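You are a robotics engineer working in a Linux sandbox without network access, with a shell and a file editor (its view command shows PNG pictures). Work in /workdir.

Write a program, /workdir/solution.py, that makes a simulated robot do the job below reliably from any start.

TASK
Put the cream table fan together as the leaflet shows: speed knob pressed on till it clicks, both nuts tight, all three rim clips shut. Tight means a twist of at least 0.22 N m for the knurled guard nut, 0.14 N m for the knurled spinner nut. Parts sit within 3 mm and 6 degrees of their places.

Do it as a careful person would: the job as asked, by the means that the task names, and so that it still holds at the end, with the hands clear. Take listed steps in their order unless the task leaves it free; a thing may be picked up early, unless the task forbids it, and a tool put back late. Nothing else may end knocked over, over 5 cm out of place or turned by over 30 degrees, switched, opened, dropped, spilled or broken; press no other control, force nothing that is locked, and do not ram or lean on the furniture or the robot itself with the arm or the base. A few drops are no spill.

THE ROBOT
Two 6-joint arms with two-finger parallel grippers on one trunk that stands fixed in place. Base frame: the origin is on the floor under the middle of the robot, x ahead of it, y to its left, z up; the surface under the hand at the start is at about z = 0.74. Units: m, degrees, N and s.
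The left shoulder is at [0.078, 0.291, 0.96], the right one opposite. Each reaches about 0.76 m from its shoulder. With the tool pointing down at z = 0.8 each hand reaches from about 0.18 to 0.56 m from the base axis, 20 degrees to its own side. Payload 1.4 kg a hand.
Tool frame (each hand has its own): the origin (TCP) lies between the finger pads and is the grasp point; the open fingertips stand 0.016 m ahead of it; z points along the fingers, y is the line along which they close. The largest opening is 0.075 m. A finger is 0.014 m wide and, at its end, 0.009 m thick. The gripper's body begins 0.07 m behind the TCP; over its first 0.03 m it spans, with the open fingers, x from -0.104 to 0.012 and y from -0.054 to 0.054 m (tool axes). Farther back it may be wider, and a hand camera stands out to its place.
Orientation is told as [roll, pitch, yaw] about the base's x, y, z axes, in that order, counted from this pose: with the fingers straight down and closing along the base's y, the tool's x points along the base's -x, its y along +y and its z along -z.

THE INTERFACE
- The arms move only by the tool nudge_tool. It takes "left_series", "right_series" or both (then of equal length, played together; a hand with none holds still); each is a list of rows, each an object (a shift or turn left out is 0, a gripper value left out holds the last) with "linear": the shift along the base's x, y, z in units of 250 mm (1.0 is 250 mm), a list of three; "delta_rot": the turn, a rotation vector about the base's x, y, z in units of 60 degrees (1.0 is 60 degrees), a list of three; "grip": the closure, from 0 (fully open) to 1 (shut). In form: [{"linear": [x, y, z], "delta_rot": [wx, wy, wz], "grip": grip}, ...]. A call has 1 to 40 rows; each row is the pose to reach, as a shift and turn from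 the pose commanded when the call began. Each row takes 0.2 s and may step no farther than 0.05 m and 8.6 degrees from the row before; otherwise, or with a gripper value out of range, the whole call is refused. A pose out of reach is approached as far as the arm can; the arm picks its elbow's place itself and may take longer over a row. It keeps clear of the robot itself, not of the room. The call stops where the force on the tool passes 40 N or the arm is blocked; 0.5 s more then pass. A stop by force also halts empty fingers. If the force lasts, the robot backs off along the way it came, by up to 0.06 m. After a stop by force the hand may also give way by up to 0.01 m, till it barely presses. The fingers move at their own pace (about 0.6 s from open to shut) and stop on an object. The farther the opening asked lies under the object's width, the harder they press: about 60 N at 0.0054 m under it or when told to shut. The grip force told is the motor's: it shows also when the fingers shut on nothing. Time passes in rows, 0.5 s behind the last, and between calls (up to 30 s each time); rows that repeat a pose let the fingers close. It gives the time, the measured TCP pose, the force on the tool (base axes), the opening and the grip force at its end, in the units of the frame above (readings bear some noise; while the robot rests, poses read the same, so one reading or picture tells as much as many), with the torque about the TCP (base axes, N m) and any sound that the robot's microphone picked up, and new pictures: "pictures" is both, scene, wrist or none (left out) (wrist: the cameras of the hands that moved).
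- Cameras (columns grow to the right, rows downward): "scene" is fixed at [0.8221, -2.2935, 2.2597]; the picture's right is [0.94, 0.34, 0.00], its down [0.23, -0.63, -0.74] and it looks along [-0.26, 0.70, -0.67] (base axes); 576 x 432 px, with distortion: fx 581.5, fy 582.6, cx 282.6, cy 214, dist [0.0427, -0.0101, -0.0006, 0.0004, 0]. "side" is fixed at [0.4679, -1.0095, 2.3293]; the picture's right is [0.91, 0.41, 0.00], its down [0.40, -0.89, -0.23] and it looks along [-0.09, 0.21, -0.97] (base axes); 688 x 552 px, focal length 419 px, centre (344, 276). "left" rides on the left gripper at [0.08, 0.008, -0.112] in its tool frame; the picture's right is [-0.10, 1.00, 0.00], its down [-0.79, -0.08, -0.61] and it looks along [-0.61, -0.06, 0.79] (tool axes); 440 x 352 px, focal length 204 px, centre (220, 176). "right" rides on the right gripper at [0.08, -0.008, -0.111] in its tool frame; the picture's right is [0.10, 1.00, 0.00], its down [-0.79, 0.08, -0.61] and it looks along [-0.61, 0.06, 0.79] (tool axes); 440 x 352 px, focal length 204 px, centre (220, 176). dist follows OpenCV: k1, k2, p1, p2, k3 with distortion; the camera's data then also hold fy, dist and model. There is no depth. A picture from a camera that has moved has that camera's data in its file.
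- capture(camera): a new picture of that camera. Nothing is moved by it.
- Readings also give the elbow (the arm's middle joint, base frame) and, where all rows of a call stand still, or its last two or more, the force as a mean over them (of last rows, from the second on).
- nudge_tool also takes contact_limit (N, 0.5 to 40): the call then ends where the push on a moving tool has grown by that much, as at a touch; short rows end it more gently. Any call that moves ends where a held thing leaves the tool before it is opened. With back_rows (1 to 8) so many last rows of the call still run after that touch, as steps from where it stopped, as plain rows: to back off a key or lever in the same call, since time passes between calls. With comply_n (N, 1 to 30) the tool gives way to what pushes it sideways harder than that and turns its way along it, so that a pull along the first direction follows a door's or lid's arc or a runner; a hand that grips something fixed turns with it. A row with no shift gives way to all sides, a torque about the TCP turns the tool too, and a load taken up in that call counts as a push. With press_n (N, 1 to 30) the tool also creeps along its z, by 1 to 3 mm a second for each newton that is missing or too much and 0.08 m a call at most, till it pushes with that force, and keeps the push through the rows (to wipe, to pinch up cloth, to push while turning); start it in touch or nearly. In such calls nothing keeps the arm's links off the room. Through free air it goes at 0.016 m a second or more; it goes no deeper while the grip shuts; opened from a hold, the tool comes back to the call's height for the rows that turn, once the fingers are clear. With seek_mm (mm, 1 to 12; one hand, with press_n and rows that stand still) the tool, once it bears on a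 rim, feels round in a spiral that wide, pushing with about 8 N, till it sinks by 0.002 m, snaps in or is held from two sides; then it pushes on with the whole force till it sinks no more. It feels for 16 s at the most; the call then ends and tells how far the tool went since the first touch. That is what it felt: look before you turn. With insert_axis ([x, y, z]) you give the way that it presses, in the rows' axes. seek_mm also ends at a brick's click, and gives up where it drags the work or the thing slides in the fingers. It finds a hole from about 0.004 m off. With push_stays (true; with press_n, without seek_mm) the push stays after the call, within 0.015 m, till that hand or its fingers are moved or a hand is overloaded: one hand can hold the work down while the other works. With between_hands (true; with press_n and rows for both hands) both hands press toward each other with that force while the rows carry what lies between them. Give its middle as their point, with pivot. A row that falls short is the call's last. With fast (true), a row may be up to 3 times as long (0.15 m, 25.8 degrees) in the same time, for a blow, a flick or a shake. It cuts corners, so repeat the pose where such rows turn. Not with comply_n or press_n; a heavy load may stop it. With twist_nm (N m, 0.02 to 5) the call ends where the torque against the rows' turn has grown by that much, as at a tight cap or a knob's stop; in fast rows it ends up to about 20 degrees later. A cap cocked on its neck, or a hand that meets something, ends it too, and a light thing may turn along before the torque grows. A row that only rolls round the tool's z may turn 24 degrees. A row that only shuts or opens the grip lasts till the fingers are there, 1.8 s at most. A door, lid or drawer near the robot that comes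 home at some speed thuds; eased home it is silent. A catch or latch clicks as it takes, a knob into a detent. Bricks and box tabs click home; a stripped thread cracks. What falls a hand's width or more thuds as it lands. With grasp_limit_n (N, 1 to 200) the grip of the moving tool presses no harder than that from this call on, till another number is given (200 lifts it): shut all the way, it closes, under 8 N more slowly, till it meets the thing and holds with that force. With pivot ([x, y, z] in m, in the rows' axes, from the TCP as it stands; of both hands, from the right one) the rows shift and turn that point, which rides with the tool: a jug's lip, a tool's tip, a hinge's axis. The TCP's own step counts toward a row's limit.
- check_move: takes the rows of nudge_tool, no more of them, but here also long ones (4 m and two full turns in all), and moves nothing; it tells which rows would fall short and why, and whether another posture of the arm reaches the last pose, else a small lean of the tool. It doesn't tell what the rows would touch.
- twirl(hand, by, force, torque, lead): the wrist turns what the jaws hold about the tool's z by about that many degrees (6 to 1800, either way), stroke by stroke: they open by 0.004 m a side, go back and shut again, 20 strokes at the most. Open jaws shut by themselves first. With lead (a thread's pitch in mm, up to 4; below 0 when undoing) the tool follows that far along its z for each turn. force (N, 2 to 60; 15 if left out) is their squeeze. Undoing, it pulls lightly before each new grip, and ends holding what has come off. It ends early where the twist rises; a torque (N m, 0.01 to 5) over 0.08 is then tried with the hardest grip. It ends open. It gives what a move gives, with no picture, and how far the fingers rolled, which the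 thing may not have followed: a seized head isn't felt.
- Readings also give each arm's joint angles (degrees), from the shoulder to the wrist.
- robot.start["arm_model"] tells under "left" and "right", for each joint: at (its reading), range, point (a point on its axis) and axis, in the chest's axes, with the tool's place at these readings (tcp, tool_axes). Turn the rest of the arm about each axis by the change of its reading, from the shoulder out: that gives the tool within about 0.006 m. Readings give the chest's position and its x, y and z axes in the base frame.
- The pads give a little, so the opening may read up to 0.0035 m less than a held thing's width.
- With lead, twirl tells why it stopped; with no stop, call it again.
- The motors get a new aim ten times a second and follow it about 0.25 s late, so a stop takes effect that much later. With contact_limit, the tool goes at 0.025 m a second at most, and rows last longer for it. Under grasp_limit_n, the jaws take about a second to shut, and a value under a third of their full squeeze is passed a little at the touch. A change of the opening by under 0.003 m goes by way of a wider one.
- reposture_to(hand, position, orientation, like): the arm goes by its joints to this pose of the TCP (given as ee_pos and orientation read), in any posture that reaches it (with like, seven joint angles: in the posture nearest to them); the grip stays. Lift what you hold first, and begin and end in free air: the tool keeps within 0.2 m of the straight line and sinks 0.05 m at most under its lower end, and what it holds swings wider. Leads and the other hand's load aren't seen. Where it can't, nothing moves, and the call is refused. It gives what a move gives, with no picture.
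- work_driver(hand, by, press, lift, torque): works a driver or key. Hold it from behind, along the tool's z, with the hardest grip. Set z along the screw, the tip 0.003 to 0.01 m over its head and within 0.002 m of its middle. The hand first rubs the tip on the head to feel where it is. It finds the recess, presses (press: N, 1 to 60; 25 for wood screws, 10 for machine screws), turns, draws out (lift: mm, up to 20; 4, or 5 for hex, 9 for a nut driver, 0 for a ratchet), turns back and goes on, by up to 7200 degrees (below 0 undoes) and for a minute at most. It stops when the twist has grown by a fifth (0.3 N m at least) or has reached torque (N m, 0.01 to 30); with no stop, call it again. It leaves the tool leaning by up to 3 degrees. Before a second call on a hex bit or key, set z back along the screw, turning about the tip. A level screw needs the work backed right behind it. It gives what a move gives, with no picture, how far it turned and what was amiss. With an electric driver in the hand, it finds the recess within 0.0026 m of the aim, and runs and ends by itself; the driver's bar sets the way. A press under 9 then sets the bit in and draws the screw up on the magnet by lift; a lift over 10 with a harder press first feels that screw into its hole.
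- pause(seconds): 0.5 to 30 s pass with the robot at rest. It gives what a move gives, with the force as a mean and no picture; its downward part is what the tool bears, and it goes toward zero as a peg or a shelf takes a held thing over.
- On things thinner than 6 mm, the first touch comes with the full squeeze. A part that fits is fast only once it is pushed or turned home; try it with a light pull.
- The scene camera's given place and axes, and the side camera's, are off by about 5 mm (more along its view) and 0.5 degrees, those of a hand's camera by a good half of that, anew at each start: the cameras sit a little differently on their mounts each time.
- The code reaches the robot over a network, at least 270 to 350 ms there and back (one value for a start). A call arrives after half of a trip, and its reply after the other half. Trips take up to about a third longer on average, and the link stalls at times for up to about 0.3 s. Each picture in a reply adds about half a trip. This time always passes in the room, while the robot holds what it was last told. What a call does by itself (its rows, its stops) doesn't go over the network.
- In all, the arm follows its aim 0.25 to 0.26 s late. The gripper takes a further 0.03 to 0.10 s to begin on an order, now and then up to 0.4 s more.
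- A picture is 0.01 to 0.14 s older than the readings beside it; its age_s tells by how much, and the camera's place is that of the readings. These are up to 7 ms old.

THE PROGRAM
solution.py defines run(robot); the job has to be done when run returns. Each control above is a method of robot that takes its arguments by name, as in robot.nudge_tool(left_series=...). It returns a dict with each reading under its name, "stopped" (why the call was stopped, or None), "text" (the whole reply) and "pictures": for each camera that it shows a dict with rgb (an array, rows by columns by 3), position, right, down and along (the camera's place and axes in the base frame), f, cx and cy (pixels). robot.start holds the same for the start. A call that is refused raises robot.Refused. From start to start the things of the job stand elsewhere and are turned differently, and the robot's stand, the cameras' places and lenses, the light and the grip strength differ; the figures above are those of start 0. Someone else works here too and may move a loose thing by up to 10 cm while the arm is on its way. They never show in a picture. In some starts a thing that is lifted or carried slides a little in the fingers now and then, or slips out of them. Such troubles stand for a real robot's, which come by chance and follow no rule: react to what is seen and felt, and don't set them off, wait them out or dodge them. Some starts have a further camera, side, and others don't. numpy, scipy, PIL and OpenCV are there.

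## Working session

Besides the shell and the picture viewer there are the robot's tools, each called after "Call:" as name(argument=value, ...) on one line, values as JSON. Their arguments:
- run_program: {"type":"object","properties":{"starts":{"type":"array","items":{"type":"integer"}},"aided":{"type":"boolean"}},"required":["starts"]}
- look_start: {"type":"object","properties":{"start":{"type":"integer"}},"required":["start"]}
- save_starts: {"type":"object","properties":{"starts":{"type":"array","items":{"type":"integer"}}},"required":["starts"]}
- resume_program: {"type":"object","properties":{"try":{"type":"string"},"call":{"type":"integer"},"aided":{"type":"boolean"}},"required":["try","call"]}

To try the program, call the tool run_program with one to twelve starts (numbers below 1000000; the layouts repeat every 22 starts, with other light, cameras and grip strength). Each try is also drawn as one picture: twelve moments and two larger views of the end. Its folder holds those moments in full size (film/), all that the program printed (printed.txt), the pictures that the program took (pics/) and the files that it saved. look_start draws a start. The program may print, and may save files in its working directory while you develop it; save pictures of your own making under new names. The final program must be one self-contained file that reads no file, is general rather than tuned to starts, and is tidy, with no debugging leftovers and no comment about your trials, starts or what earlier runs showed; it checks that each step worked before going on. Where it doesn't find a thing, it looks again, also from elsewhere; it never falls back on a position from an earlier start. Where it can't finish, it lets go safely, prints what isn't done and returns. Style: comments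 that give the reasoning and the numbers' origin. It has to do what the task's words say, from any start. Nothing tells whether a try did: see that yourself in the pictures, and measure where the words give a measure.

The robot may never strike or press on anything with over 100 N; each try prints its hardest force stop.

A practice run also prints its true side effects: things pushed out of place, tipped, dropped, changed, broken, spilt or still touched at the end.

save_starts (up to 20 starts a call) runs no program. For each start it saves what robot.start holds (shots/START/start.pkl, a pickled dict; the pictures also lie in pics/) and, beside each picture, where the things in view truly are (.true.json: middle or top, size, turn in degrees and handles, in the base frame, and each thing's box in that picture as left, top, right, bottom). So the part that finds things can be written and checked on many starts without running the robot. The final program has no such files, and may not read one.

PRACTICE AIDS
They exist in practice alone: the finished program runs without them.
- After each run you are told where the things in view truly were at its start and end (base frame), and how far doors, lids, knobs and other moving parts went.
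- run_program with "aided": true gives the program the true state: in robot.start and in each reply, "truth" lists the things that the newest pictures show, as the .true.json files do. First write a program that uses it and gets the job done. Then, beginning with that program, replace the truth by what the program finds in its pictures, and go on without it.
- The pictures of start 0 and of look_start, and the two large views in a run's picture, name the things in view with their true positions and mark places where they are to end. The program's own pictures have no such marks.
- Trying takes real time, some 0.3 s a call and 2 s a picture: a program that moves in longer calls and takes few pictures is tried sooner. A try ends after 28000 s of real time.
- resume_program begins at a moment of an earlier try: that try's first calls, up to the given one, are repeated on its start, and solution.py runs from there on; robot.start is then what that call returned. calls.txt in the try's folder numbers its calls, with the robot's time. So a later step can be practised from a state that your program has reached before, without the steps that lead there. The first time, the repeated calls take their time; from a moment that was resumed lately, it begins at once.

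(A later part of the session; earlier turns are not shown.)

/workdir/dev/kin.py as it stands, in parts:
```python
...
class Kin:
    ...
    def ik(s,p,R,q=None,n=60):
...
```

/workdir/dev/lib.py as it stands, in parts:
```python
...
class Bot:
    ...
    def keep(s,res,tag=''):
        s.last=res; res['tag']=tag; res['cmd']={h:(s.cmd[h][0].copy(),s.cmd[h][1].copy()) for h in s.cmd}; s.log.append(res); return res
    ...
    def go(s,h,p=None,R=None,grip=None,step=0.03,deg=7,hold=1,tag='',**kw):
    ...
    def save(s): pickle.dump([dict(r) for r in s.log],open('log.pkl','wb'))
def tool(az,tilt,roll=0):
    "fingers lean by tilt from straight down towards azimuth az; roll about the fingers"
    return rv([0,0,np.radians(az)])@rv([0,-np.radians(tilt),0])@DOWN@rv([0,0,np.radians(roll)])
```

Call:
run_program(starts=[0], aided=true)

```text
start 0: the program ran to its end; ended at 11 s after 5 calls; force stops 0; side effects: none; picture: runs/003_start0/film.png
truly, at the start (base frame, m): cream table fan middle [0.427, -0.075, 0.841], turned -42.0 degrees; rear guard middle [0.579, -0.272, 0.757], turned 65.0 degrees; blue propeller middle [0.656, -0.028, 0.753], turned -130.0 degrees; front guard middle [0.278, 0.076, 0.768], turned -47.0 degrees; speed knob middle [0.425, 0.197, 0.749], turned 43.0 degrees; knurled guard nut middle [0.489, 0.157, 0.747], turned 158.0 degrees; knurled spinner nut middle [0.571, 0.14, 0.749], turned -159.0 degrees; back rim clip middle [0.353, 0.147, 0.748], turned to 110.0 degrees (shut 0.0, open 110.0); right rim clip middle [0.302, -0.025, 0.748], turned to 110.0 degrees (shut 0.0, open 110.0); red plug middle [0.288, 0.285, 0.746], turned -45.0 degrees; left rim clip middle [0.179, 0.105, 0.748], turned to 110.0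 degrees (shut 0.0, open 110.0); red test lead middle [0.181, 0.207, 0.742]; red plug middle [0.26, 0.314, 0.746], turned -45.0 degrees; yellow plug middle [0.232, 0.342, 0.746], turned -45.0 degrees; yellow test lead middle [0.124, 0.263, 0.742]; yellow plug middle [0.203, 0.37, 0.746], turned -45.0 degrees
truly, at the end (base frame, m): cream table fan middle [0.427, -0.075, 0.841], turned -42.0 degrees; rear guard middle [0.579, -0.272, 0.757], turned 65.0 degrees; blue propeller middle [0.656, -0.028, 0.753], turned -130.0 degrees; front guard middle [0.278, 0.076, 0.768], turned -47.0 degrees; speed knob middle [0.425, 0.197, 0.749], turned 43.0 degrees; knurled guard nut middle [0.489, 0.157, 0.747], turned 158.0 degrees; knurled spinner nut middle [0.571, 0.14, 0.749], turned -159.0 degrees; leaflet middle [0.728, 0.188, 0.872], turned -48.0 degrees; red plug middle [0.26, 0.314, 0.746], turned -45.0 degrees; red plug middle [0.288, 0.285, 0.746], turned -45.0 degrees; yellow plug middle [0.232, 0.342, 0.746], turned -45.0 degrees; yellow plug middle [0.203, 0.37, 0.746], turned -45.0 degrees; red test lead middle [0.181, 0.207, 0.742]; red plug middle [0.175, 0.398, 0.746], turned -45.0 degrees; yellow test lead middle [0.124, 0.263, 0.742]; back rim clip middle [0.353, 0.147, 0.748], turned to 110.0 degrees (shut 0.0, open 110.0)
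truly, parts that move: back rim clip turns from 0 (shut) to 110 (open) degrees: 110 at the start, 110 to 110 on the way, 110 at the end; right rim clip turns from 0 (shut) to 110 (open) degrees: 110 at the start, 110 to 110 on the way, 110 at the end; left rim clip turns from 0 (shut) to 110 (open) degrees: 110 at the start, 110 to 110 on the way, 110 at the end
/workdir/runs/003_start0 ['Refused', '__class__', '__delattr__', '__dict__', '__dir__', '__doc__', '__eq__', '__firstlineno__', '__format__', '__ge__', '__getattr__', '__getattribute__', '__getstate__', '__gt__', '__hash__', '__init__', '__init_subclass__', '__le__', '__lt__', '__module__', '__ne__', '__new__', '__reduce__', '__reduce_ex__', '__repr__', '__setattr__', '__sizeof__', '__static_attributes__', '__str__', '__subclasshook__', '__weakref__', '_answer', '_n', 'start']
 left t 1.9 p [0.2509 0.2986 1.    ] err [ 0.9 -1.4  0. ] [-0.   0.2  0.1] F [1.8, -0.9, 1.4] T [0.01, 0.07, 0.03] w 0.075 q [0.3, -7.8, 0.0, 107.3, 80.7, 90.0, 0.4] None
 right t 5.1 p [ 0.4508 -0.0807  1.0794] err [ 0.8 -0.7 -0.6] [-0.3 -0.1 -0.4] F [0.0, -0.1, 1.2] T [0.01, 0.0, 0.0] w 0.0751 q [26.5, 5.9, 0.0, 87.4, 37.6, 80.1, -8.7] None
 right t 7.8 p [0.5595 0.0604 1.0525] err [-0.5  0.4  2.5] [-0.2 -0.2  0.2] F [-2.0, -2.1, -1.6] T [0.0, -0.01, -0.01] w 0.0751 q [34.5, 44.5, 0.0, 41.1, 39.5, 83.9, -4.6] None
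 right t 9.4 p [0.5804 0.0511 1.0014] err [0.4 1.1 1.4] [ 0.  -0.  -0.1] F [2.3, 1.6, 0.9] T [-0.03, 0.01, 0.01] w 0.0751 q [32.5, 53.3, 0.0, 33.8, 43.3, 82.9, -6.0] None
 right t 11.0 p [0.6213 0.0503 1.0021] err [1.3 0.3 2.1] [-0.1 -0.3 -0.4] F [1.2, 0.3, 0.1] T [-0.02, 0.0, -0.05] w 0.0751 q [29.9, 51.8, 0.0, 43.5, 25.0, 79.9, -6.1] None
clock: 11.0
left_ee_pos: [0.2504, 0.2985, 0.9997]
left_orientation: [0.0, 0.4, 0.0]
left_wrist_force: [0.2, 0.3, 0.3]
left_torque: [0.01, 0.0, 0.01]
left_grip_width: 0.075
left_grasp_force: 0.1
left_joint angles: [0.4, -7.8, 0.0, 107.4, 80.7, 90.0, 0.4]
left_elbow: [0.0455, 0.2985, 1.2201]
right_ee_pos: [0.6213, 0.0503, 1.0021]
right_orientation: [-0.5, -60.2, 42.0]
right_wrist_force: [1.2, 0.3, 0.1]
right_torque: [-0.02, 0.0, -0.05]
right_grip_width: 0.0751
right_grasp_force: 0.1
right_joint angles: [29.9, 51.8, 0.0, 43.5, 25.0, 79.9, -6.1]
right_elbow: [0.2582, -0.1853, 1.1229]
right joints allow a turn about the tool's z of: [120.0, -110.0]
chest position: [-0.0, 0.0001, 0.9602]
chest axes: [[1.0, 0.0, 0.0], [0.0, 1.0, 0.0], [0.0, 0.0, 1.0]]
```

```bash
cd /workdir; ls runs/003_start0 runs/003_start0/pics runs/003_start0/film; cat runs/003_start0/calls.txt | cut -c1-200; cat > dev/mont.py <<'EOF'
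import sys,cv2,numpy as np,glob
out=sys.argv[1]; sc=float(sys.argv[2]); nc=int(sys.argv[3]); fs=sys.argv[4:]
rot=out.endswith('r.png')
ims=[]
for f in fs:
    im=cv2.imread(f)
    if rot: im=im[::-1,::-1]
    im=cv2.resize(im,None,fx=sc,fy=sc,interpolation=cv2.INTER_CUBIC)
    cv2.putText(im,f.split('/')[-1][:-4],(3,14),0,0.5,(0,255,255),1); ims.append(im)
h=max(i.shape[0] for i in ims); w=max(i.shape[1] for i in ims)
ims=[cv2.copyMakeBorder(i,0,h-i.shape[0],0,w-i.shape[1],0) for i in ims]
while len(ims)%nc: ims.append(np.zeros_like(ims[0]))
cv2.imwrite(out,np.vstack([np.hstack(ims[i:i+nc]) for i in range(0,len(ims),nc)]))
EOF
python3 dev/mont.py pics/a_r.png 2 2 runs/003_start0/pics/00[2-5]_right.png
```

```text
runs/003_start0:
calls.txt
film
film.png
log.pkl
pics
printed.txt
solution.py

runs/003_start0/film:
00_0s.png
01_0s.png
02_5s.png
03_5s.png
04_5s.png
05_5s.png
06_11s.png
07_11s.png
08_11s.png
09_11s.png
10_11s.png
11_11s.png

runs/003_start0/pics:
000_left.json
000_left.png
000_right.json
000_right.png
000_scene.json
000_scene.png
000_side.json
000_side.png
001_left.json
001_left.png
002_right.json
002_right.png
004_right.json
004_right.png
005_right.json
005_right.png
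006_right.json
006_right.png
1 1.9 s nudge_tool
2 5.1 s nudge_tool
3 7.8 s nudge_tool
4 9.4 s nudge_tool
5 11.0 s nudge_tool
```

View /workdir/pics/a_r.png

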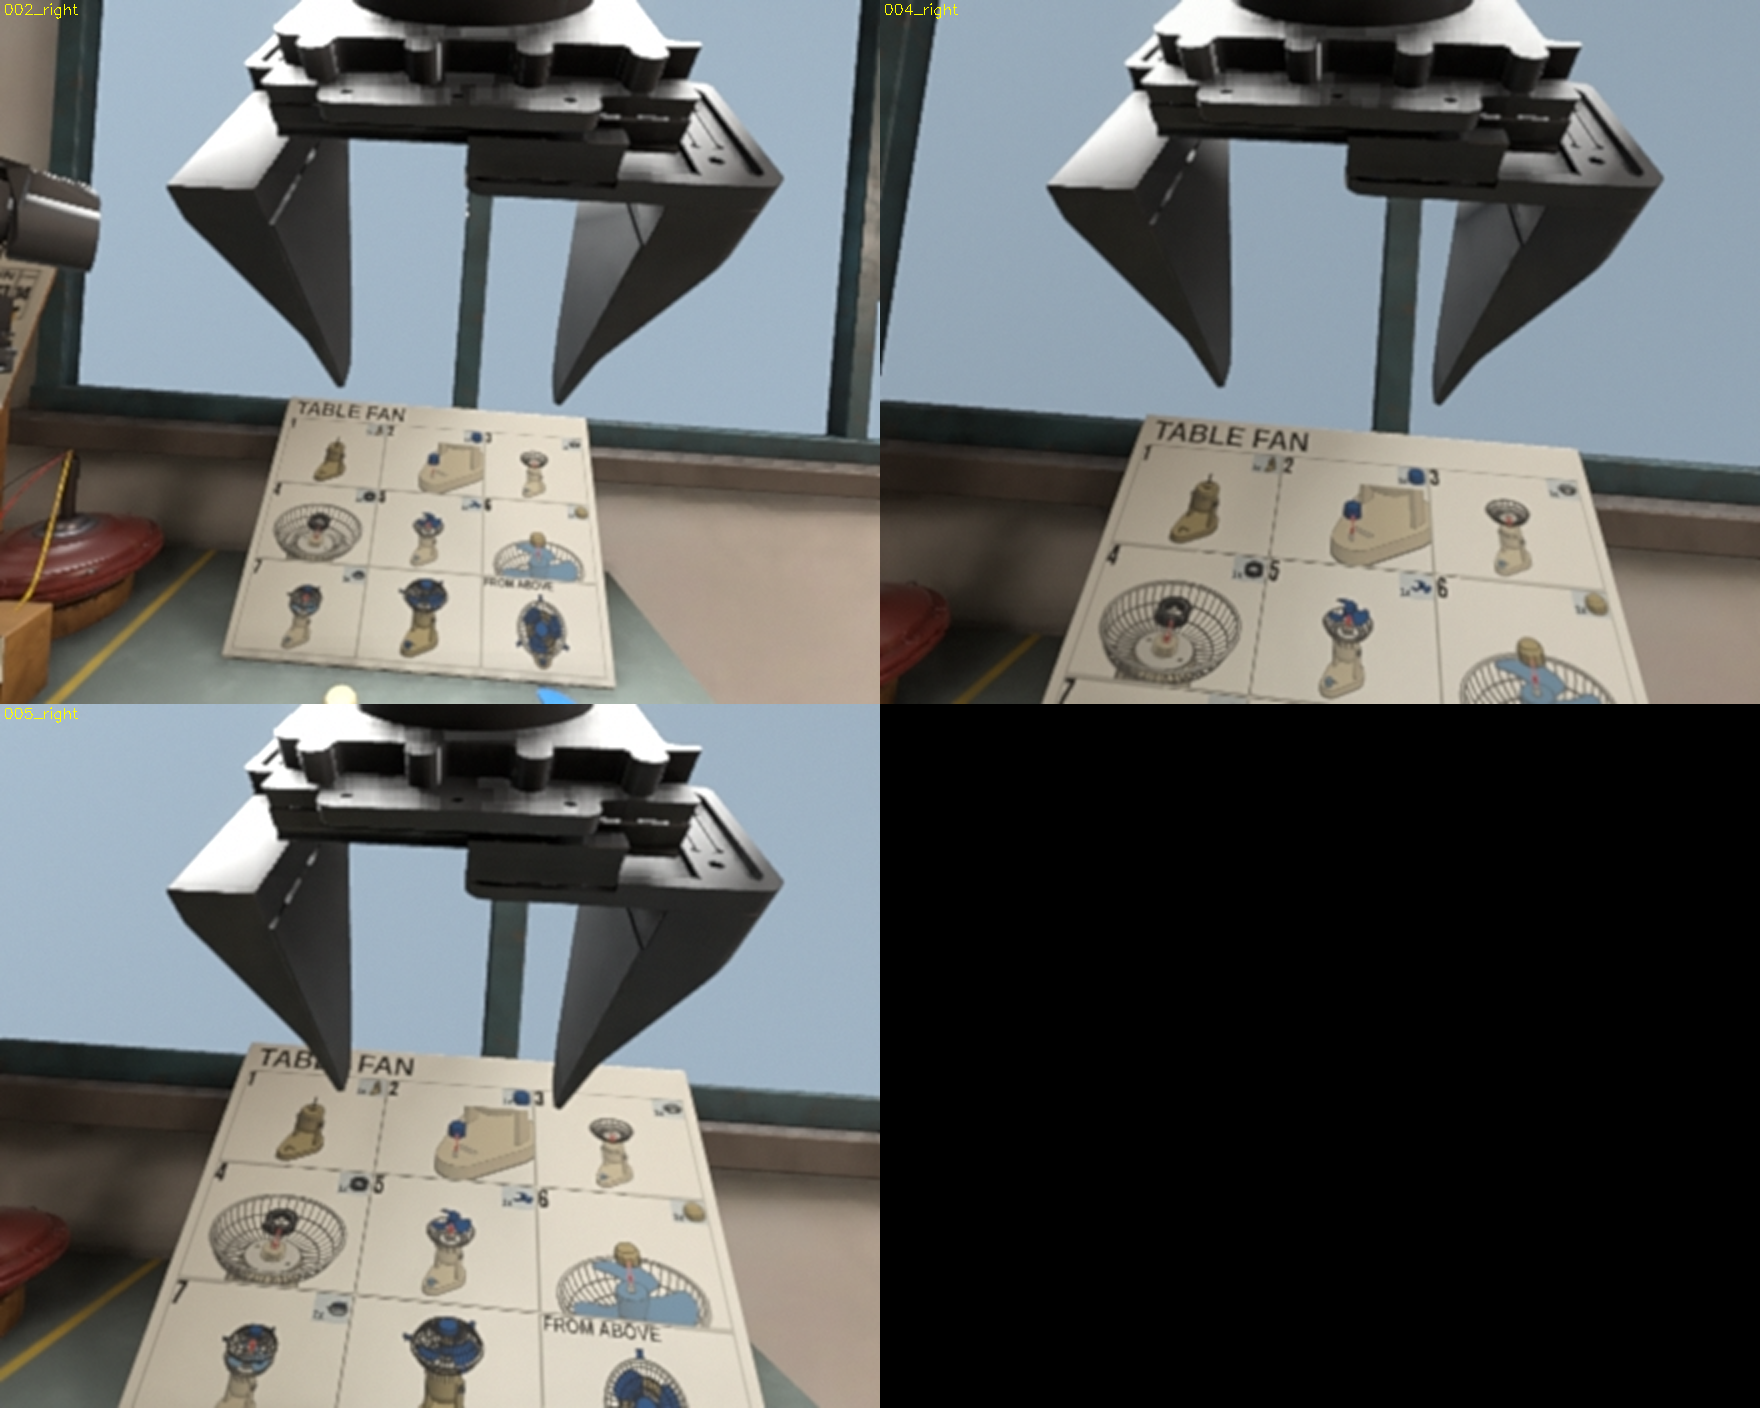

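```bash
cd /workdir; cat >> dev/lib.py <<'EOF'
CAM={'left':(np.array([0.08,0.008,-0.112]),np.array([[-0.10,1,0],[-0.79,-0.08,-0.61],[-0.61,-0.06,0.79]])),
     'right':(np.array([0.08,-0.008,-0.111]),np.array([[0.10,1,0],[-0.79,0.08,-0.61],[-0.61,0.06,0.79]]))}
def view_pose(h,target,dist,R,uv=(220,110)):
    c,A=CAM[h]; d=A.T@np.array([(uv[0]-220)/204,(uv[1]-176)/204,1]); d/=np.linalg.norm(d)
    return np.array(target)-R@(c+d*dist)
EOF
cat > /tmp/poses.py <<'EOF'
import sys; sys.path.insert(0,'/workdir/dev')
from lib import *
V=[('right',[0.447,-0.053,0.92],0.19,tool(30,15),(220,110)),
('right',[0.447,-0.053,0.92],0.17,tool(30,15),(220,70)),
('right',[0.447,-0.053,0.92],0.17,tool(30,60),(220,70)),
('right',[0.42,-0.08,0.85],0.25,tool(10,50),(220,90)),
('right',[0.387,-0.12,0.77],0.17,tool(40,0),(220,90)),
('right',[0.387,-0.12,0.77],0.15,tool(40,10),(220,60)),
('right',[0.42,-0.25,0.76],0.3,tool(0,10),(220,90)),
('right',[0.579,-0.272,0.76],0.22,tool(0,10),(220,90)),
('right',[0.579,-0.272,0.75],0.19,tool(0,15),(220,60)),
('right',[0.579,-0.272,0.75],0.2,tool(0,45),(220,90)),
('right',[0.656,-0.028,0.76],0.24,tool(20,35),(220,90)),
('right',[0.775,0.038,0.78],0.3,tool(25,42),(220,90)),
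('left',[0.278,0.076,0.78],0.24,tool(-45,-5),(220,90)),
('left',[0.353,0.147,0.75],0.17,tool(-30,0),(220,90)),
('left',[0.425,0.197,0.75],0.165,tool(-15,0),(220,90)),
('left',[0.489,0.157,0.75],0.165,tool(-15,0),(220,90)),
('left',[0.571,0.14,0.75],0.165,tool(-15,20),(220,120)),
]
if __name__=='__main__':
  s=pickle.load(open('/workdir/shots/0/start.pkl','rb'))
  for h,t,d,R,uv in V:
    k=Kin(s,h); p=view_pose(h,t,d,R,uv)
    q,e,m=k.ik(p,R); print(h,p.round(3),np.degrees(q).round(),round(e,4),round(m))
EOF
python3 /tmp/poses.py
```

```text
right [ 0.444 -0.053  0.99 ] [33. 42. 44. 79. 91.  3.] 0.0 9
right [ 0.473 -0.032  0.987] [33. 57. 17. 90. 91.  3.] 0.0142 -2
right [ 0.424 -0.06   0.991] [ 35.  -2. 123.  -1.  94.   2.] 0.0 52
right [ 0.331 -0.094  0.946] [ 47. -12. 134.  15. 118.  26.] 0.0 41
right [ 0.413 -0.094  0.823] [31. 47. 75. 58. 90. -9.] 0.0 30
right [ 0.423 -0.082  0.817] [31. 41. 86. 43. 88. -9.] 0.0 45
right [ 0.392 -0.249  0.937] [ 8. 15. 97. 59. 91.  8.] 0.0 29
right [ 0.585 -0.269  0.864] [ 3. 76. 10. 85. 91.  3.] 0.0146 3
right [ 0.611 -0.266  0.838] [ 4. 77. 12. 75. 91.  3.] 0.0126 10
right [ 0.541 -0.269  0.829] [  5.  29. 114.  -8.  93.   3.] 0.0 61
right [ 0.604 -0.044  0.87 ] [26. 60. 44. 41. 93.  5.] 0.0 42
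right [ 0.668 -0.011  0.915] [25. 70. 20. 48. 90.  0.] 0.0345 18
left [0.297 0.054 0.898] [46. 32. 84. 70. 90.  1.] 0.0 18
left [0.383 0.125 0.802] [29. 40. 92. 48. 90. -1.] 0.0 40
left [0.46  0.183 0.797] [16. 51. 73. 56. 90.  1.] 0.0 32
left [0.524 0.143 0.797] [18. 82. 13. 85. 90.  3.] 0.006 3
left [0.573 0.137 0.794] [18. 61. 55. 44. 91.  3.] 0.0 44
```

```bash
cd /workdir; cat > solution.py <<'EOF'
import sys, os
sys.path.insert(0,'/workdir/dev')
from lib import *
V=[('right',[0.447,-0.053,0.92],0.19,tool(30,15),(220,110)),
('right',[0.447,-0.053,0.92],0.165,tool(30,22),(220,60)),
('right',[0.447,-0.053,0.92],0.17,tool(30,60),(220,70)),
('right',[0.42,-0.08,0.85],0.25,tool(10,50),(220,90)),
('right',[0.387,-0.12,0.77],0.22,tool(40,20),(220,90)),
('right',[0.387,-0.12,0.77],0.17,tool(40,30),(220,90)),
('right',[0.42,-0.25,0.76],0.3,tool(0,10),(220,90)),
('right',[0.579,-0.272,0.76],0.22,tool(0,15),(220,90)),
('right',[0.579,-0.272,0.75],0.17,tool(0,20),(220,60)),
('right',[0.579,-0.272,0.75],0.2,tool(0,45),(220,90)),
('right',[0.656,-0.028,0.76],0.24,tool(20,35),(220,90)),
('right',[0.775,0.038,0.78],0.3,tool(25,50),(220,90)),
('left',[0.278,0.076,0.78],0.24,tool(-45,-5),(220,90)),
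('left',[0.353,0.147,0.75],0.17,tool(-10,0),(220,90)),
('left',[0.425,0.197,0.75],0.165,tool(-15,0),(220,90)),
('left',[0.489,0.157,0.75],0.165,tool(-15,5),(220,90)),
('left',[0.571,0.14,0.75],0.165,tool(-15,20),(220,120)),
]
def run(robot):
    b=Bot(robot)
    b.go('left',[0.25,0.3,1.0],tool(0,0))
    prev='right'
    for i,(h,t,d,R,uv) in enumerate(V):
        if h!=prev: 
            b.go('right',[0.5,-0.28,0.95],tool(0,30)); prev=h
        b.go(h,view_pose(h,t,d,R,uv),R,pictures='wrist',tag=str(i))
    b.save()
EOF

```

```text
(no output)
```

Call:
run_program(starts=[0], aided=true)

```text
start 0: the program ran to its end; ended at 43 s after 19 calls; force stops 0; side effects: none; picture: runs/004_start0/film.png
truly, at the start (base frame, m): cream table fan middle [0.427, -0.075, 0.841], turned -42.0 degrees; rear guard middle [0.579, -0.272, 0.757], turned 65.0 degrees; blue propeller middle [0.656, -0.028, 0.753], turned -130.0 degrees; front guard middle [0.278, 0.076, 0.768], turned -47.0 degrees; speed knob middle [0.425, 0.197, 0.749], turned 43.0 degrees; knurled guard nut middle [0.489, 0.157, 0.747], turned 158.0 degrees; knurled spinner nut middle [0.571, 0.14, 0.749], turned -159.0 degrees; back rim clip middle [0.353, 0.147, 0.748], turned to 110.0 degrees (shut 0.0, open 110.0); right rim clip middle [0.302, -0.025, 0.748], turned to 110.0 degrees (shut 0.0, open 110.0); red plug middle [0.288, 0.285, 0.746], turned -45.0 degrees; left rim clip middle [0.179, 0.105, 0.748], turned to 110.0 degrees (shut 0.0, open 110.0); red test lead middle [0.181, 0.207, 0.742]; red plug middle [0.26, 0.314, 0.746], turned -45.0 degrees; yellow plug middle [0.232, 0.342, 0.746], turned -45.0 degrees; yellow test lead middle [0.124, 0.263, 0.742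]; yellow plug middle [0.203, 0.37, 0.746], turned -45.0 degrees
truly, at the end (base frame, m): cream table fan middle [0.427, -0.075, 0.841], turned -42.0 degrees; rear guard middle [0.579, -0.272, 0.757], turned 65.0 degrees; blue propeller middle [0.656, -0.028, 0.753], turned -130.0 degrees; front guard middle [0.278, 0.076, 0.768], turned -47.0 degrees; speed knob middle [0.474, 0.224, 0.749], turned 44.0 degrees; knurled guard nut middle [0.489, 0.157, 0.747], turned 158.0 degrees; knurled spinner nut middle [0.571, 0.14, 0.749], turned -159.0 degrees; leaflet middle [0.728, 0.188, 0.872], turned -48.0 degrees; red test lead middle [0.181, 0.207, 0.742]
truly, parts that move: back rim clip turns from 0 (shut) to 110 (open) degrees: 110 at the start, 110 to 110 on the way, 110 at the end; right rim clip turns from 0 (shut) to 110 (open) degrees: 110 at the start, 110 to 110 on the way, 110 at the end; left rim clip turns from 0 (shut) to 110 (open) degrees: 110 at the start, 110 to 110 on the way, 110 at the end
.5, 26.1] None
4 right t 13.0 p [ 0.3747 -0.1259  0.874 ] err [-1.1  0.   0.4] [ 0.2 -0.1  0.1] F [-0.7, -1.0, -0.3] T [-0.02, 0.01, -0.01] w 0.0751 q [28.4, 14.8, 0.0, 112.4, 33.0, 85.9, -11.0] None
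5 right t 14.6 p [ 0.3896 -0.1125  0.8364] err [1.3 1.3 2. ] [-0.1 -0.5  0.2] F [-0.1, 0.3, 0.5] T [-0.06, 0.04, 0.01] w 0.0751 q [28.4, 15.9, 0.0, 123.6, 10.7, 84.5, -10.5] None
6 right t 17.2 p [ 0.3922 -0.2498  0.9367] err [ 0.  -0.5 -0.1] [ 0.1 -0.1  0.2] F [-0.7, -0.7, -0.3] T [0.05, -0.02, 0.0] w 0.0751 q [8.2, 14.8, 0.0, 96.8, 58.4, 91.3, 7.8] None
7 right t 19.8 p [ 0.5774 -0.2689  0.8694] err [1.7 0.4 5.1] [-0.1 -0.4 -0.2] F [0.0, 0.0, 0.4] T [-0.01, 0.02, 0.0] w 0.0751 q [3.5, 58.6, 0.0, 41.7, 64.3, 91.0, 3.5] None
8 right t 21.4 p [ 0.6119 -0.2666  0.8258] err [-0.3 -0.5  2.7] [-0.1 -0.  -0. ] F [0.8, -0.2, 1.5] T [0.04, 0.01, -0.02] w 0.0751 q [3.6, 65.4, 0.0, 39.0, 55.6, 91.3, 3.4] None
9 right t 23.4 p [ 0.5441 -0.268   0.8276] err [ 2.9  0.9 -1. ] [ 0.3  0.3 -0. ] F [1.1, 0.7, -0.9] T [0.04, -0.02, 0.04] w 0.0751 q [4.5, 30.0, 0.0, 112.9, -7.6, 93.0, 3.4] None
10 right t 26.2 p [ 0.6048 -0.0456  0.8732] err [ 0.4 -1.1  3.4] [-0.  -0.4 -0.3] F [0.0, 0.0, 0.2] T [-0.02, -0.01, -0.02] w 0.0751 q [25.7, 58.9, 0.0, 45.2, 40.6, 93.6, 4.8] None
11 right t 28.0 p [ 0.6516 -0.0187  0.8972] err [-0.8 -0.3 -0.4] [-0.2  0.  -0.2] F [-1.3, 0.1, -1.0] T [0.02, -0.03, -0.02] w 0.0751 q [25.6, 59.5, 0.0, 46.2, 24.4, 90.7, 0.4] None
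 right t 31.4 p [ 0.5028 -0.2773  0.948 ] err [ 2.8  2.7 -2. ] [-0.3  0.1 -0. ] F [0.4, 0.0, 0.0] T [-0.02, 0.01, 0.0] w 0.0751 q [3.4, 20.2, 0.0, 90.2, 39.7, 91.9, 2.8] None
12 left t 34.4 p [0.2973 0.0541 0.8987] err [0.3 0.2 0.8] [-0.1 -0.1  0.3] F [0.3, -0.3, -0.1] T [0.01, 0.01, -0.04] w 0.075 q [45.8, 31.6, 0.0, 83.6, 69.5, 89.9, 1.1] None
13 left t 36.9 p [0.3881 0.1367 0.8043] err [-0.2 -0.1  2. ] [ 0.1 -0.1 -0.4] F [-0.9, 1.0, 0.3] T [0.0, -0.03, 0.0] w 0.075 q [24.8, 39.1, 0.0, 93.1, 47.7, 90.1, 14.4] None
14 left t 38.7 p [0.4613 0.1821 0.7998] err [ 0.8 -1.2  2.3] [-0.1 -0.4 -0.1] F [-1.2, 0.5, 0.2] T [0.01, -0.01, 0.01] w 0.075 q [16.3, 50.5, 0.0, 73.5, 55.6, 90.0, 1.2] None
15 left t 40.5 p [0.522  0.1443 0.802 ] err [ 1.6 -0.2  1.4] [-0.3 -0.4 -0.1] F [-2.1, 1.1, 0.0] T [0.02, -0.02, 0.0] w 0.075 q [18.4, 64.2, 0.0, 46.3, 64.0, 90.2, 3.3] None
16 left t 42.3 p [0.5704 0.1363 0.7897] err [-2.5 -1.2 -4.3] [-0.1  0.7  0.1] F [-1.5, -0.1, -0.8] T [-0.04, -0.01, 0.01] w 0.075 q [17.8, 61.3, 0.0, 55.3, 44.0, 90.7, 2.8] None
```

```bash
cd /workdir; cat > dev/crop.py <<'EOF'
import sys,cv2,numpy as np
# crop.py out scale ncols x0,y0,x1,y1 files...   (pictures are turned upright)
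out=sys.argv[1]; sc=float(sys.argv[2]); nc=int(sys.argv[3]); x0,y0,x1,y1=map(int,sys.argv[4].split(',')); fs=sys.argv[5:]
ims=[]
for f in fs:
    im=cv2.imread(f)[y0:y1,x0:x1][::-1,::-1]
    im=cv2.resize(im,None,fx=sc,fy=sc,interpolation=cv2.INTER_CUBIC)
    cv2.putText(im,f.split('/')[-1][:-4],(3,14),0,0.5,(0,255,255),1); ims.append(im)
while len(ims)%nc: ims.append(np.zeros_like(ims[0]))
cv2.imwrite(out,np.vstack([np.hstack(ims[i:i+nc]) for i in range(0,len(ims),nc)]))
EOF
ls runs/004_start0/pics/*.png | tr '\n' ' ' | sed 's/runs.004_start0.pics.//g'; F=($(ls runs/004_start0/pics/*.png | tail -17)); python3 dev/crop.py pics/a.png 3 3 130,0,310,180 ${F[@]:0:6};  python3 dev/crop.py pics/b.png 2.5 3 110,0,330,180 ${F[@]:6:6}; python3 dev/crop.py pics/c.png 2.5 3 110,0,330,180 ${F[@]:12:5}
```

```text
000_left.png 000_right.png 000_scene.png 000_side.png 002_right.png 003_right.png 005_right.png 006_right.png 007_right.png 009_right.png 010_right.png 011_right.png 013_right.png 014_right.png 015_right.png 017_right.png 019_left.png 021_left.png 022_left.png 023_left.png 025_left.png 
```

View /workdir/pics/a.png

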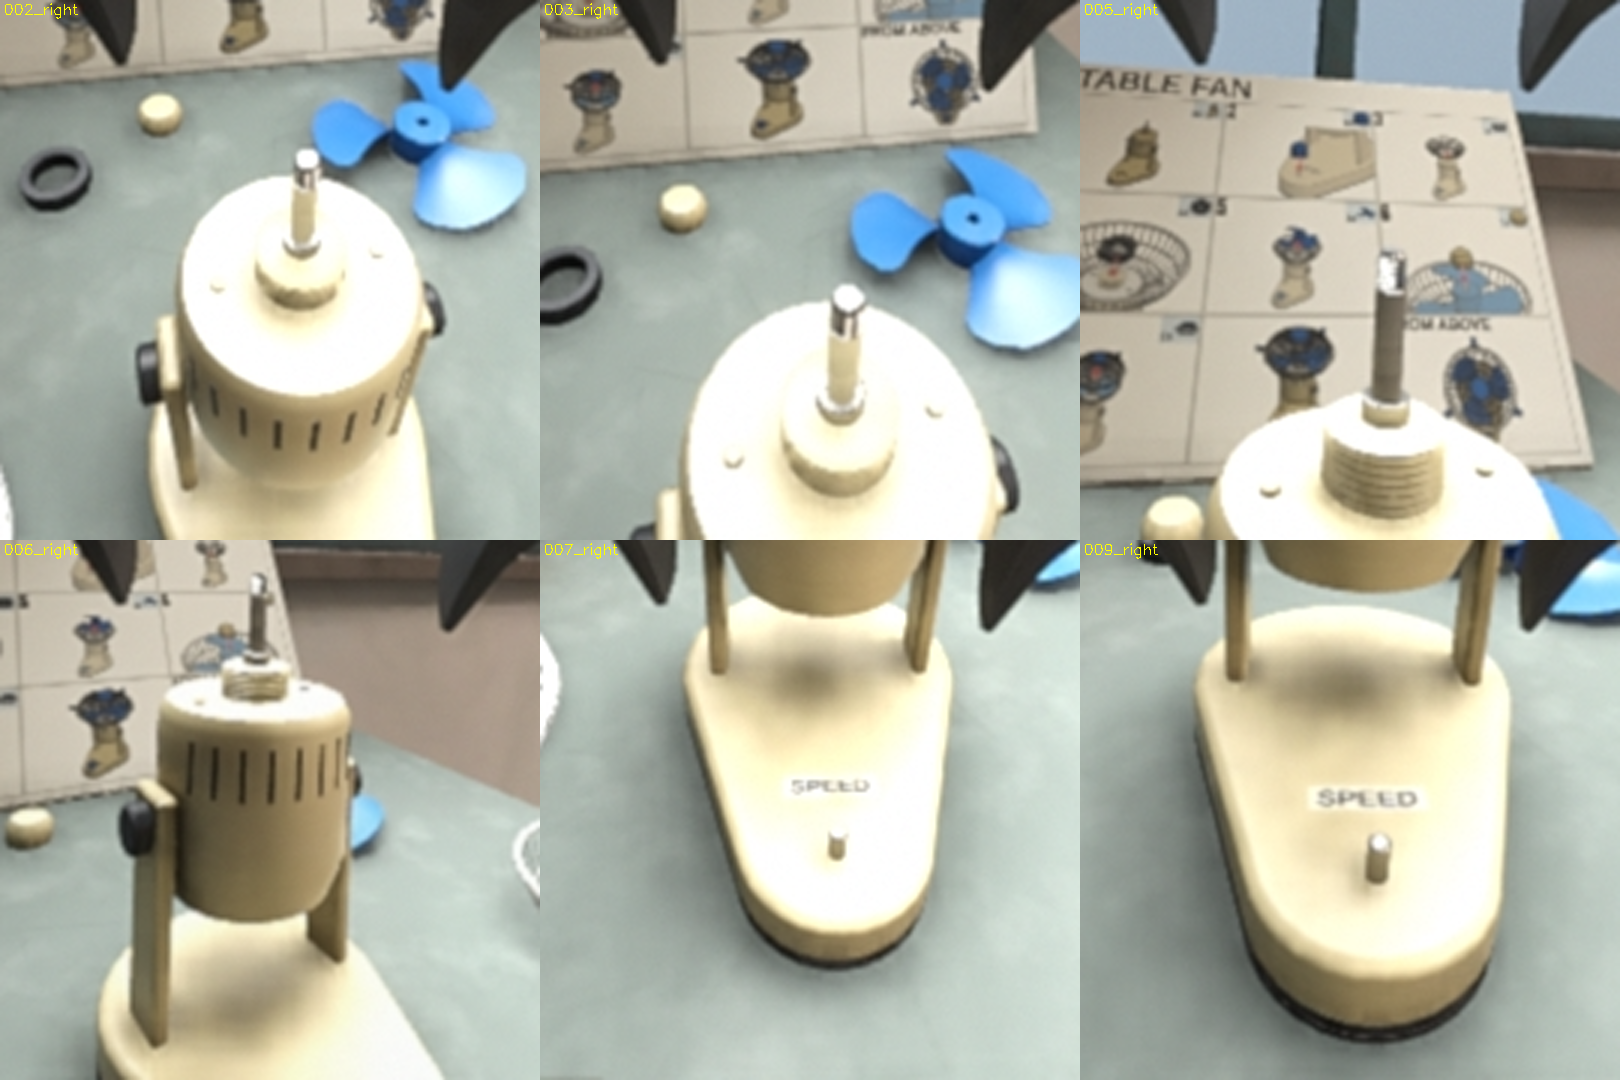

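View /workdir/pics/b.png

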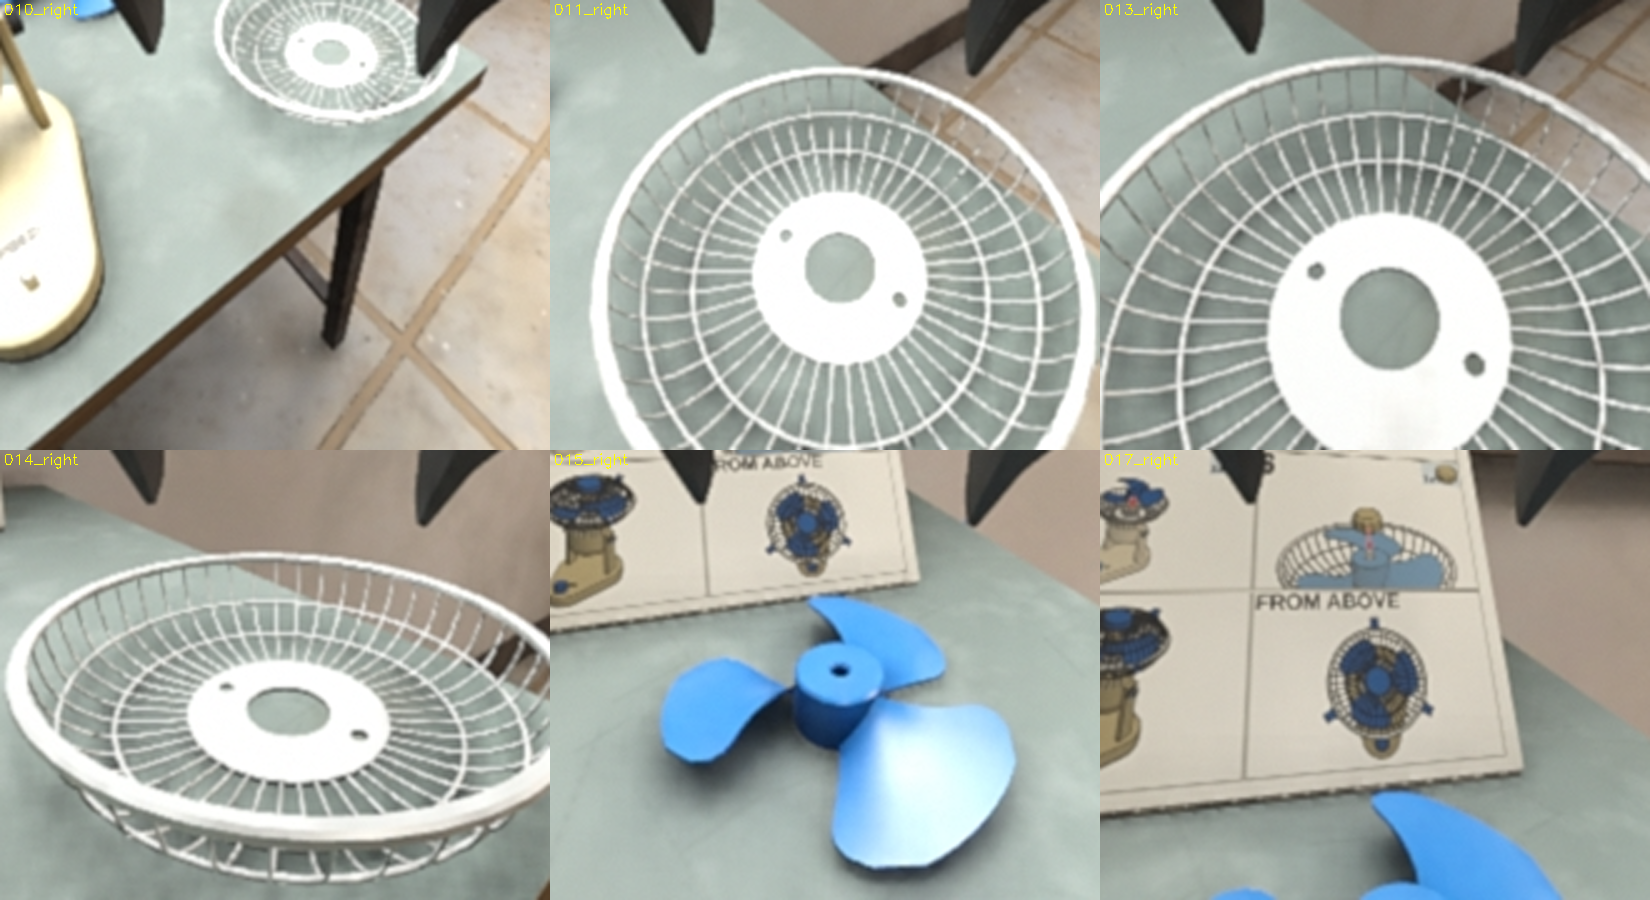

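View /workdir/pics/c.png

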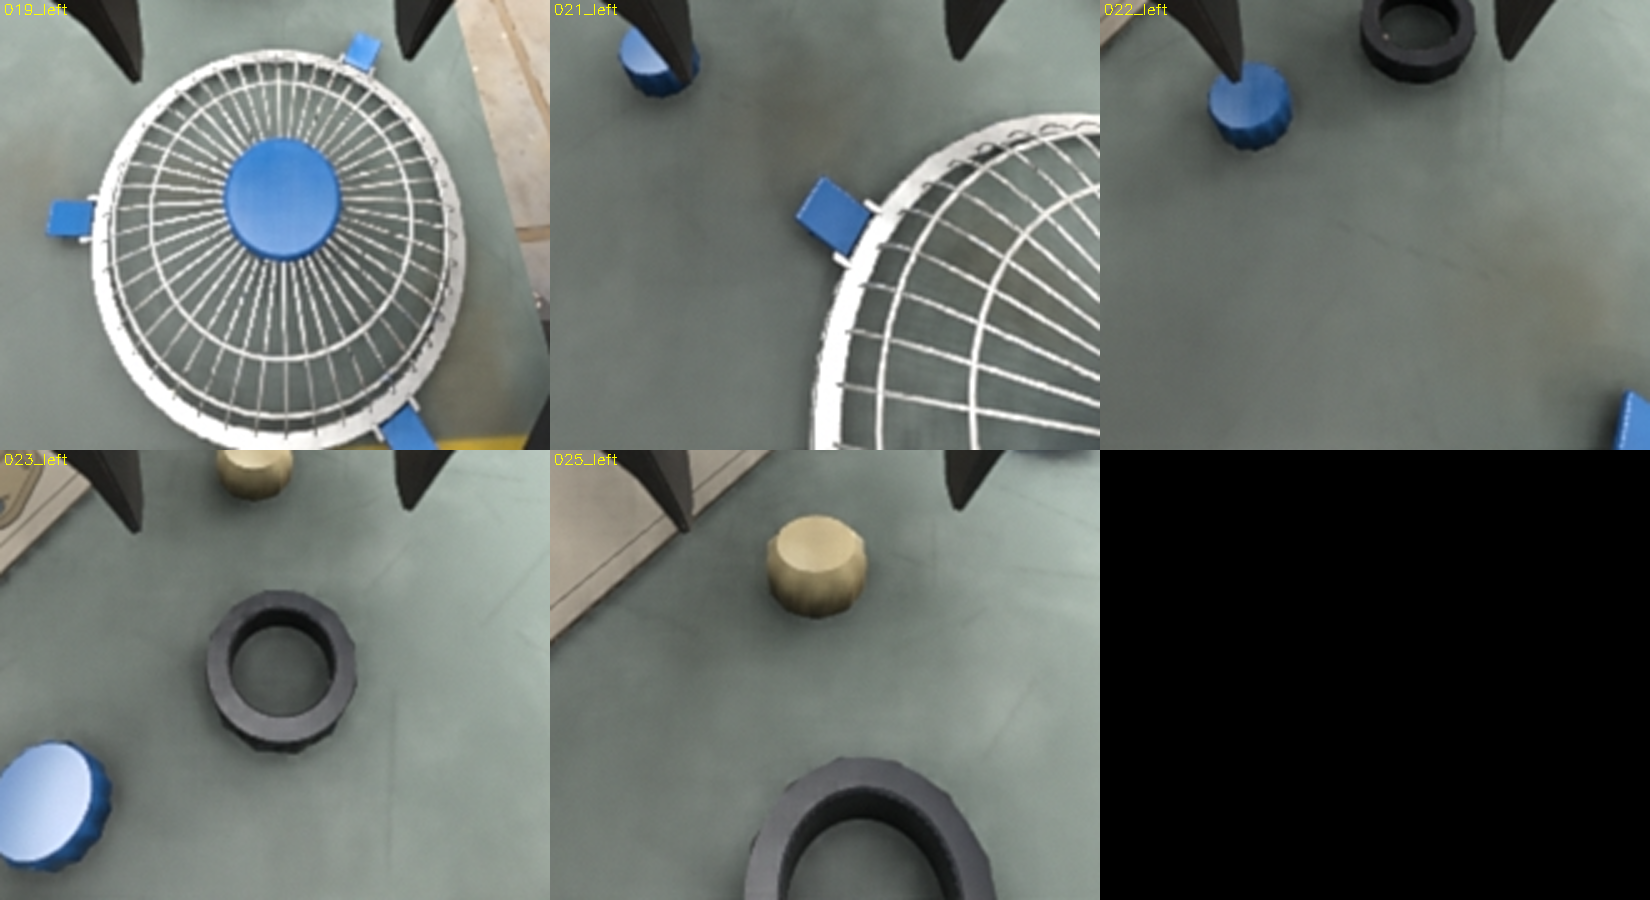

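```bash
cd /workdir; cat > /tmp/gen.py <<'EOF'
import sys; sys.path.insert(0,'/workdir/dev')
from lib import *
s=pickle.load(open('/workdir/shots/0/start.pkl','rb'))
rng=np.random.default_rng(0)
out={}
for h,sg in (('left',1),('right',-1)):
    k=Kin(s,h); L=[]
    while len(L)<40:
        p=np.array([rng.uniform(0.25,0.62),sg*rng.uniform(-0.12,0.28),rng.uniform(0.86,1.06)])
        az=np.degrees(np.arctan2(p[1]-0.3*sg,p[0]-0.06))
        R=tool(az+rng.uniform(-50,50),rng.uniform(-5,40),rng.uniform(-70,70))
        q,e,m=k.ik(p,R)
        if e>1e-4 or m<10: continue
        if np.hypot(p[0]-0.45,p[1]+0.06)<0.2 and p[2]<1.0: continue
        if h=='left' and p[1]<-0.02 and p[2]<1.02: continue
        if h=='right' and p[1]>-0.08 and p[2]<1.02: continue
        if (p[0]-0.65)*0.74+(p[1]-0.11)*0.67>(p[2]-0.74)-0.2: continue
        L.append((p,R,q))
    # greedy tour
    T=[];q=k.q0
    while L:
        i=np.argmin([np.abs((l[2]-q)*[3,2,2,1,1,.5]).sum() for l in L]); T.append(L.pop(i)); q=T[-1][2]
    out[h]=[(p,R) for p,R,q in T]
    print(np.array([p for p,R in out[h]]).round(2).tolist())
pickle.dump(out,open('/workdir/dev/calposes.pkl','wb'))
EOF
python3 /tmp/gen.py
cat > solution.py <<'EOF'
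import sys, os
sys.path.insert(0,'/workdir/dev')
from lib import *
def run(robot):
    b=Bot(robot); b.show=lambda *a:None
    P=pickle.load(open('/workdir/dev/calposes.pkl','rb'))
    park={'left':([0.22,0.32,1.0],tool(0,0)),'right':([0.25,-0.4,1.0],tool(0,0))}
    b.go('right',*park['right'])
    for h in ('left','right'):
        for i,(p,R) in enumerate(P[h]):
            p0,R0=b.cmd[h]
            # keep above the fan on the way
            if min(np.hypot(*(p0+(p-p0)*t-[0.45,-0.06,0])[:2])-(0.2 if (p0+(p-p0)*t)[2]<1.0 else 0) for t in np.linspace(0,1,20))<0:
                if p0[2]<1.0: b.go(h,[p0[0],p0[1],1.01])
                b.go(h,[p[0],p[1],max(p[2],1.01)],R)
            b.go(h,p,R,pictures='wrist',tag='cal',hold=3,step=0.04,deg=8)
        p0,R0=b.cmd[h]; b.go(h,[p0[0],p0[1],max(p0[2],1.01)])
        b.go(h,*park[h])
    # the left camera looks at the right gripper
    b.go('right',[0.3,-0.12,1.0],tool(0,0))
    b.go('left',[0.27,0.08,1.02],tool(-85,65),pictures='wrist',tag='grip')
    b.go('right',[0.3,-0.12,1.0],tool(90,0))
    b.keep(robot.capture(camera='left'),'grip')
    b.save()
EOF
```

```text
[[0.3, 0.18, 0.99], [0.3, 0.13, 0.91], [0.28, 0.11, 0.9], [0.28, 0.01, 1.05], [0.31, 0.11, 1.05], [0.25, 0.17, 1.0], [0.28, 0.11, 1.01], [0.35, 0.17, 0.97], [0.4, 0.24, 0.87], [0.46, 0.2, 0.93], [0.44, 0.21, 0.9], [0.4, 0.24, 0.97], [0.43, 0.24, 1.05], [0.45, 0.22, 0.96], [0.51, 0.2, 1.02], [0.52, 0.11, 1.06], [0.53, 0.07, 1.0], [0.5, 0.18, 0.88], [0.46, 0.12, 1.03], [0.41, 0.19, 0.96], [0.51, 0.22, 1.0], [0.56, 0.18, 1.0], [0.52, 0.07, 1.06], [0.57, 0.07, 1.04], [0.53, 0.05, 1.06], [0.3, 0.01, 1.0], [0.25, 0.03, 0.88], [0.25, 0.07, 0.9], [0.29, 0.15, 0.86], [0.35, 0.26, 0.87], [0.41, 0.26, 0.96], [0.32, 0.27, 1.02], [0.26, 0.17, 0.98], [0.28, 0.21, 1.02], [0.32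, 0.23, 0.97], [0.32, 0.26, 0.93], [0.33, 0.16, 1.0], [0.4, 0.28, 1.04], [0.31, 0.27, 1.04], [0.41, 0.22, 0.88]]
[[0.28, -0.14, 1.0], [0.25, -0.09, 0.93], [0.37, -0.15, 1.04], [0.27, -0.14, 1.05], [0.32, 0.02, 1.03], [0.26, 0.07, 1.03], [0.28, -0.01, 1.06], [0.35, -0.03, 1.03], [0.38, 0.11, 1.05], [0.28, 0.08, 1.03], [0.35, 0.06, 1.05], [0.47, -0.09, 1.05], [0.5, -0.03, 1.04], [0.46, -0.19, 1.03], [0.42, -0.2, 1.04], [0.37, -0.26, 0.98], [0.36, -0.25, 0.9], [0.35, -0.26, 0.88], [0.42, -0.28, 0.89], [0.42, -0.19, 1.0], [0.46, -0.19, 1.0], [0.47, -0.27, 1.0], [0.39, -0.27, 0.99], [0.42, -0.19, 1.04], [0.27, -0.18, 0.92], [0.27, -0.14, 0.86], [0.27, -0.24, 0.98], [0.26, -0.27, 1.02], [0.31, -0.22, 0.95], [0.26, -0.28, 0.92], [0.29, -0.21, 0.93], [0.28, -0.27, 0.88], [0.32, -0.23, 1.04], [0.31, -0.21, 1.0], [0.25, -0.18, 0.99], [0.28, -0.19, 0.97], [0.28, -0.25, 0.89], [0.58, -0.22, 0.97], [0.61, -0.18, 0.88], [0.26, 0.06, 1.02]]
```

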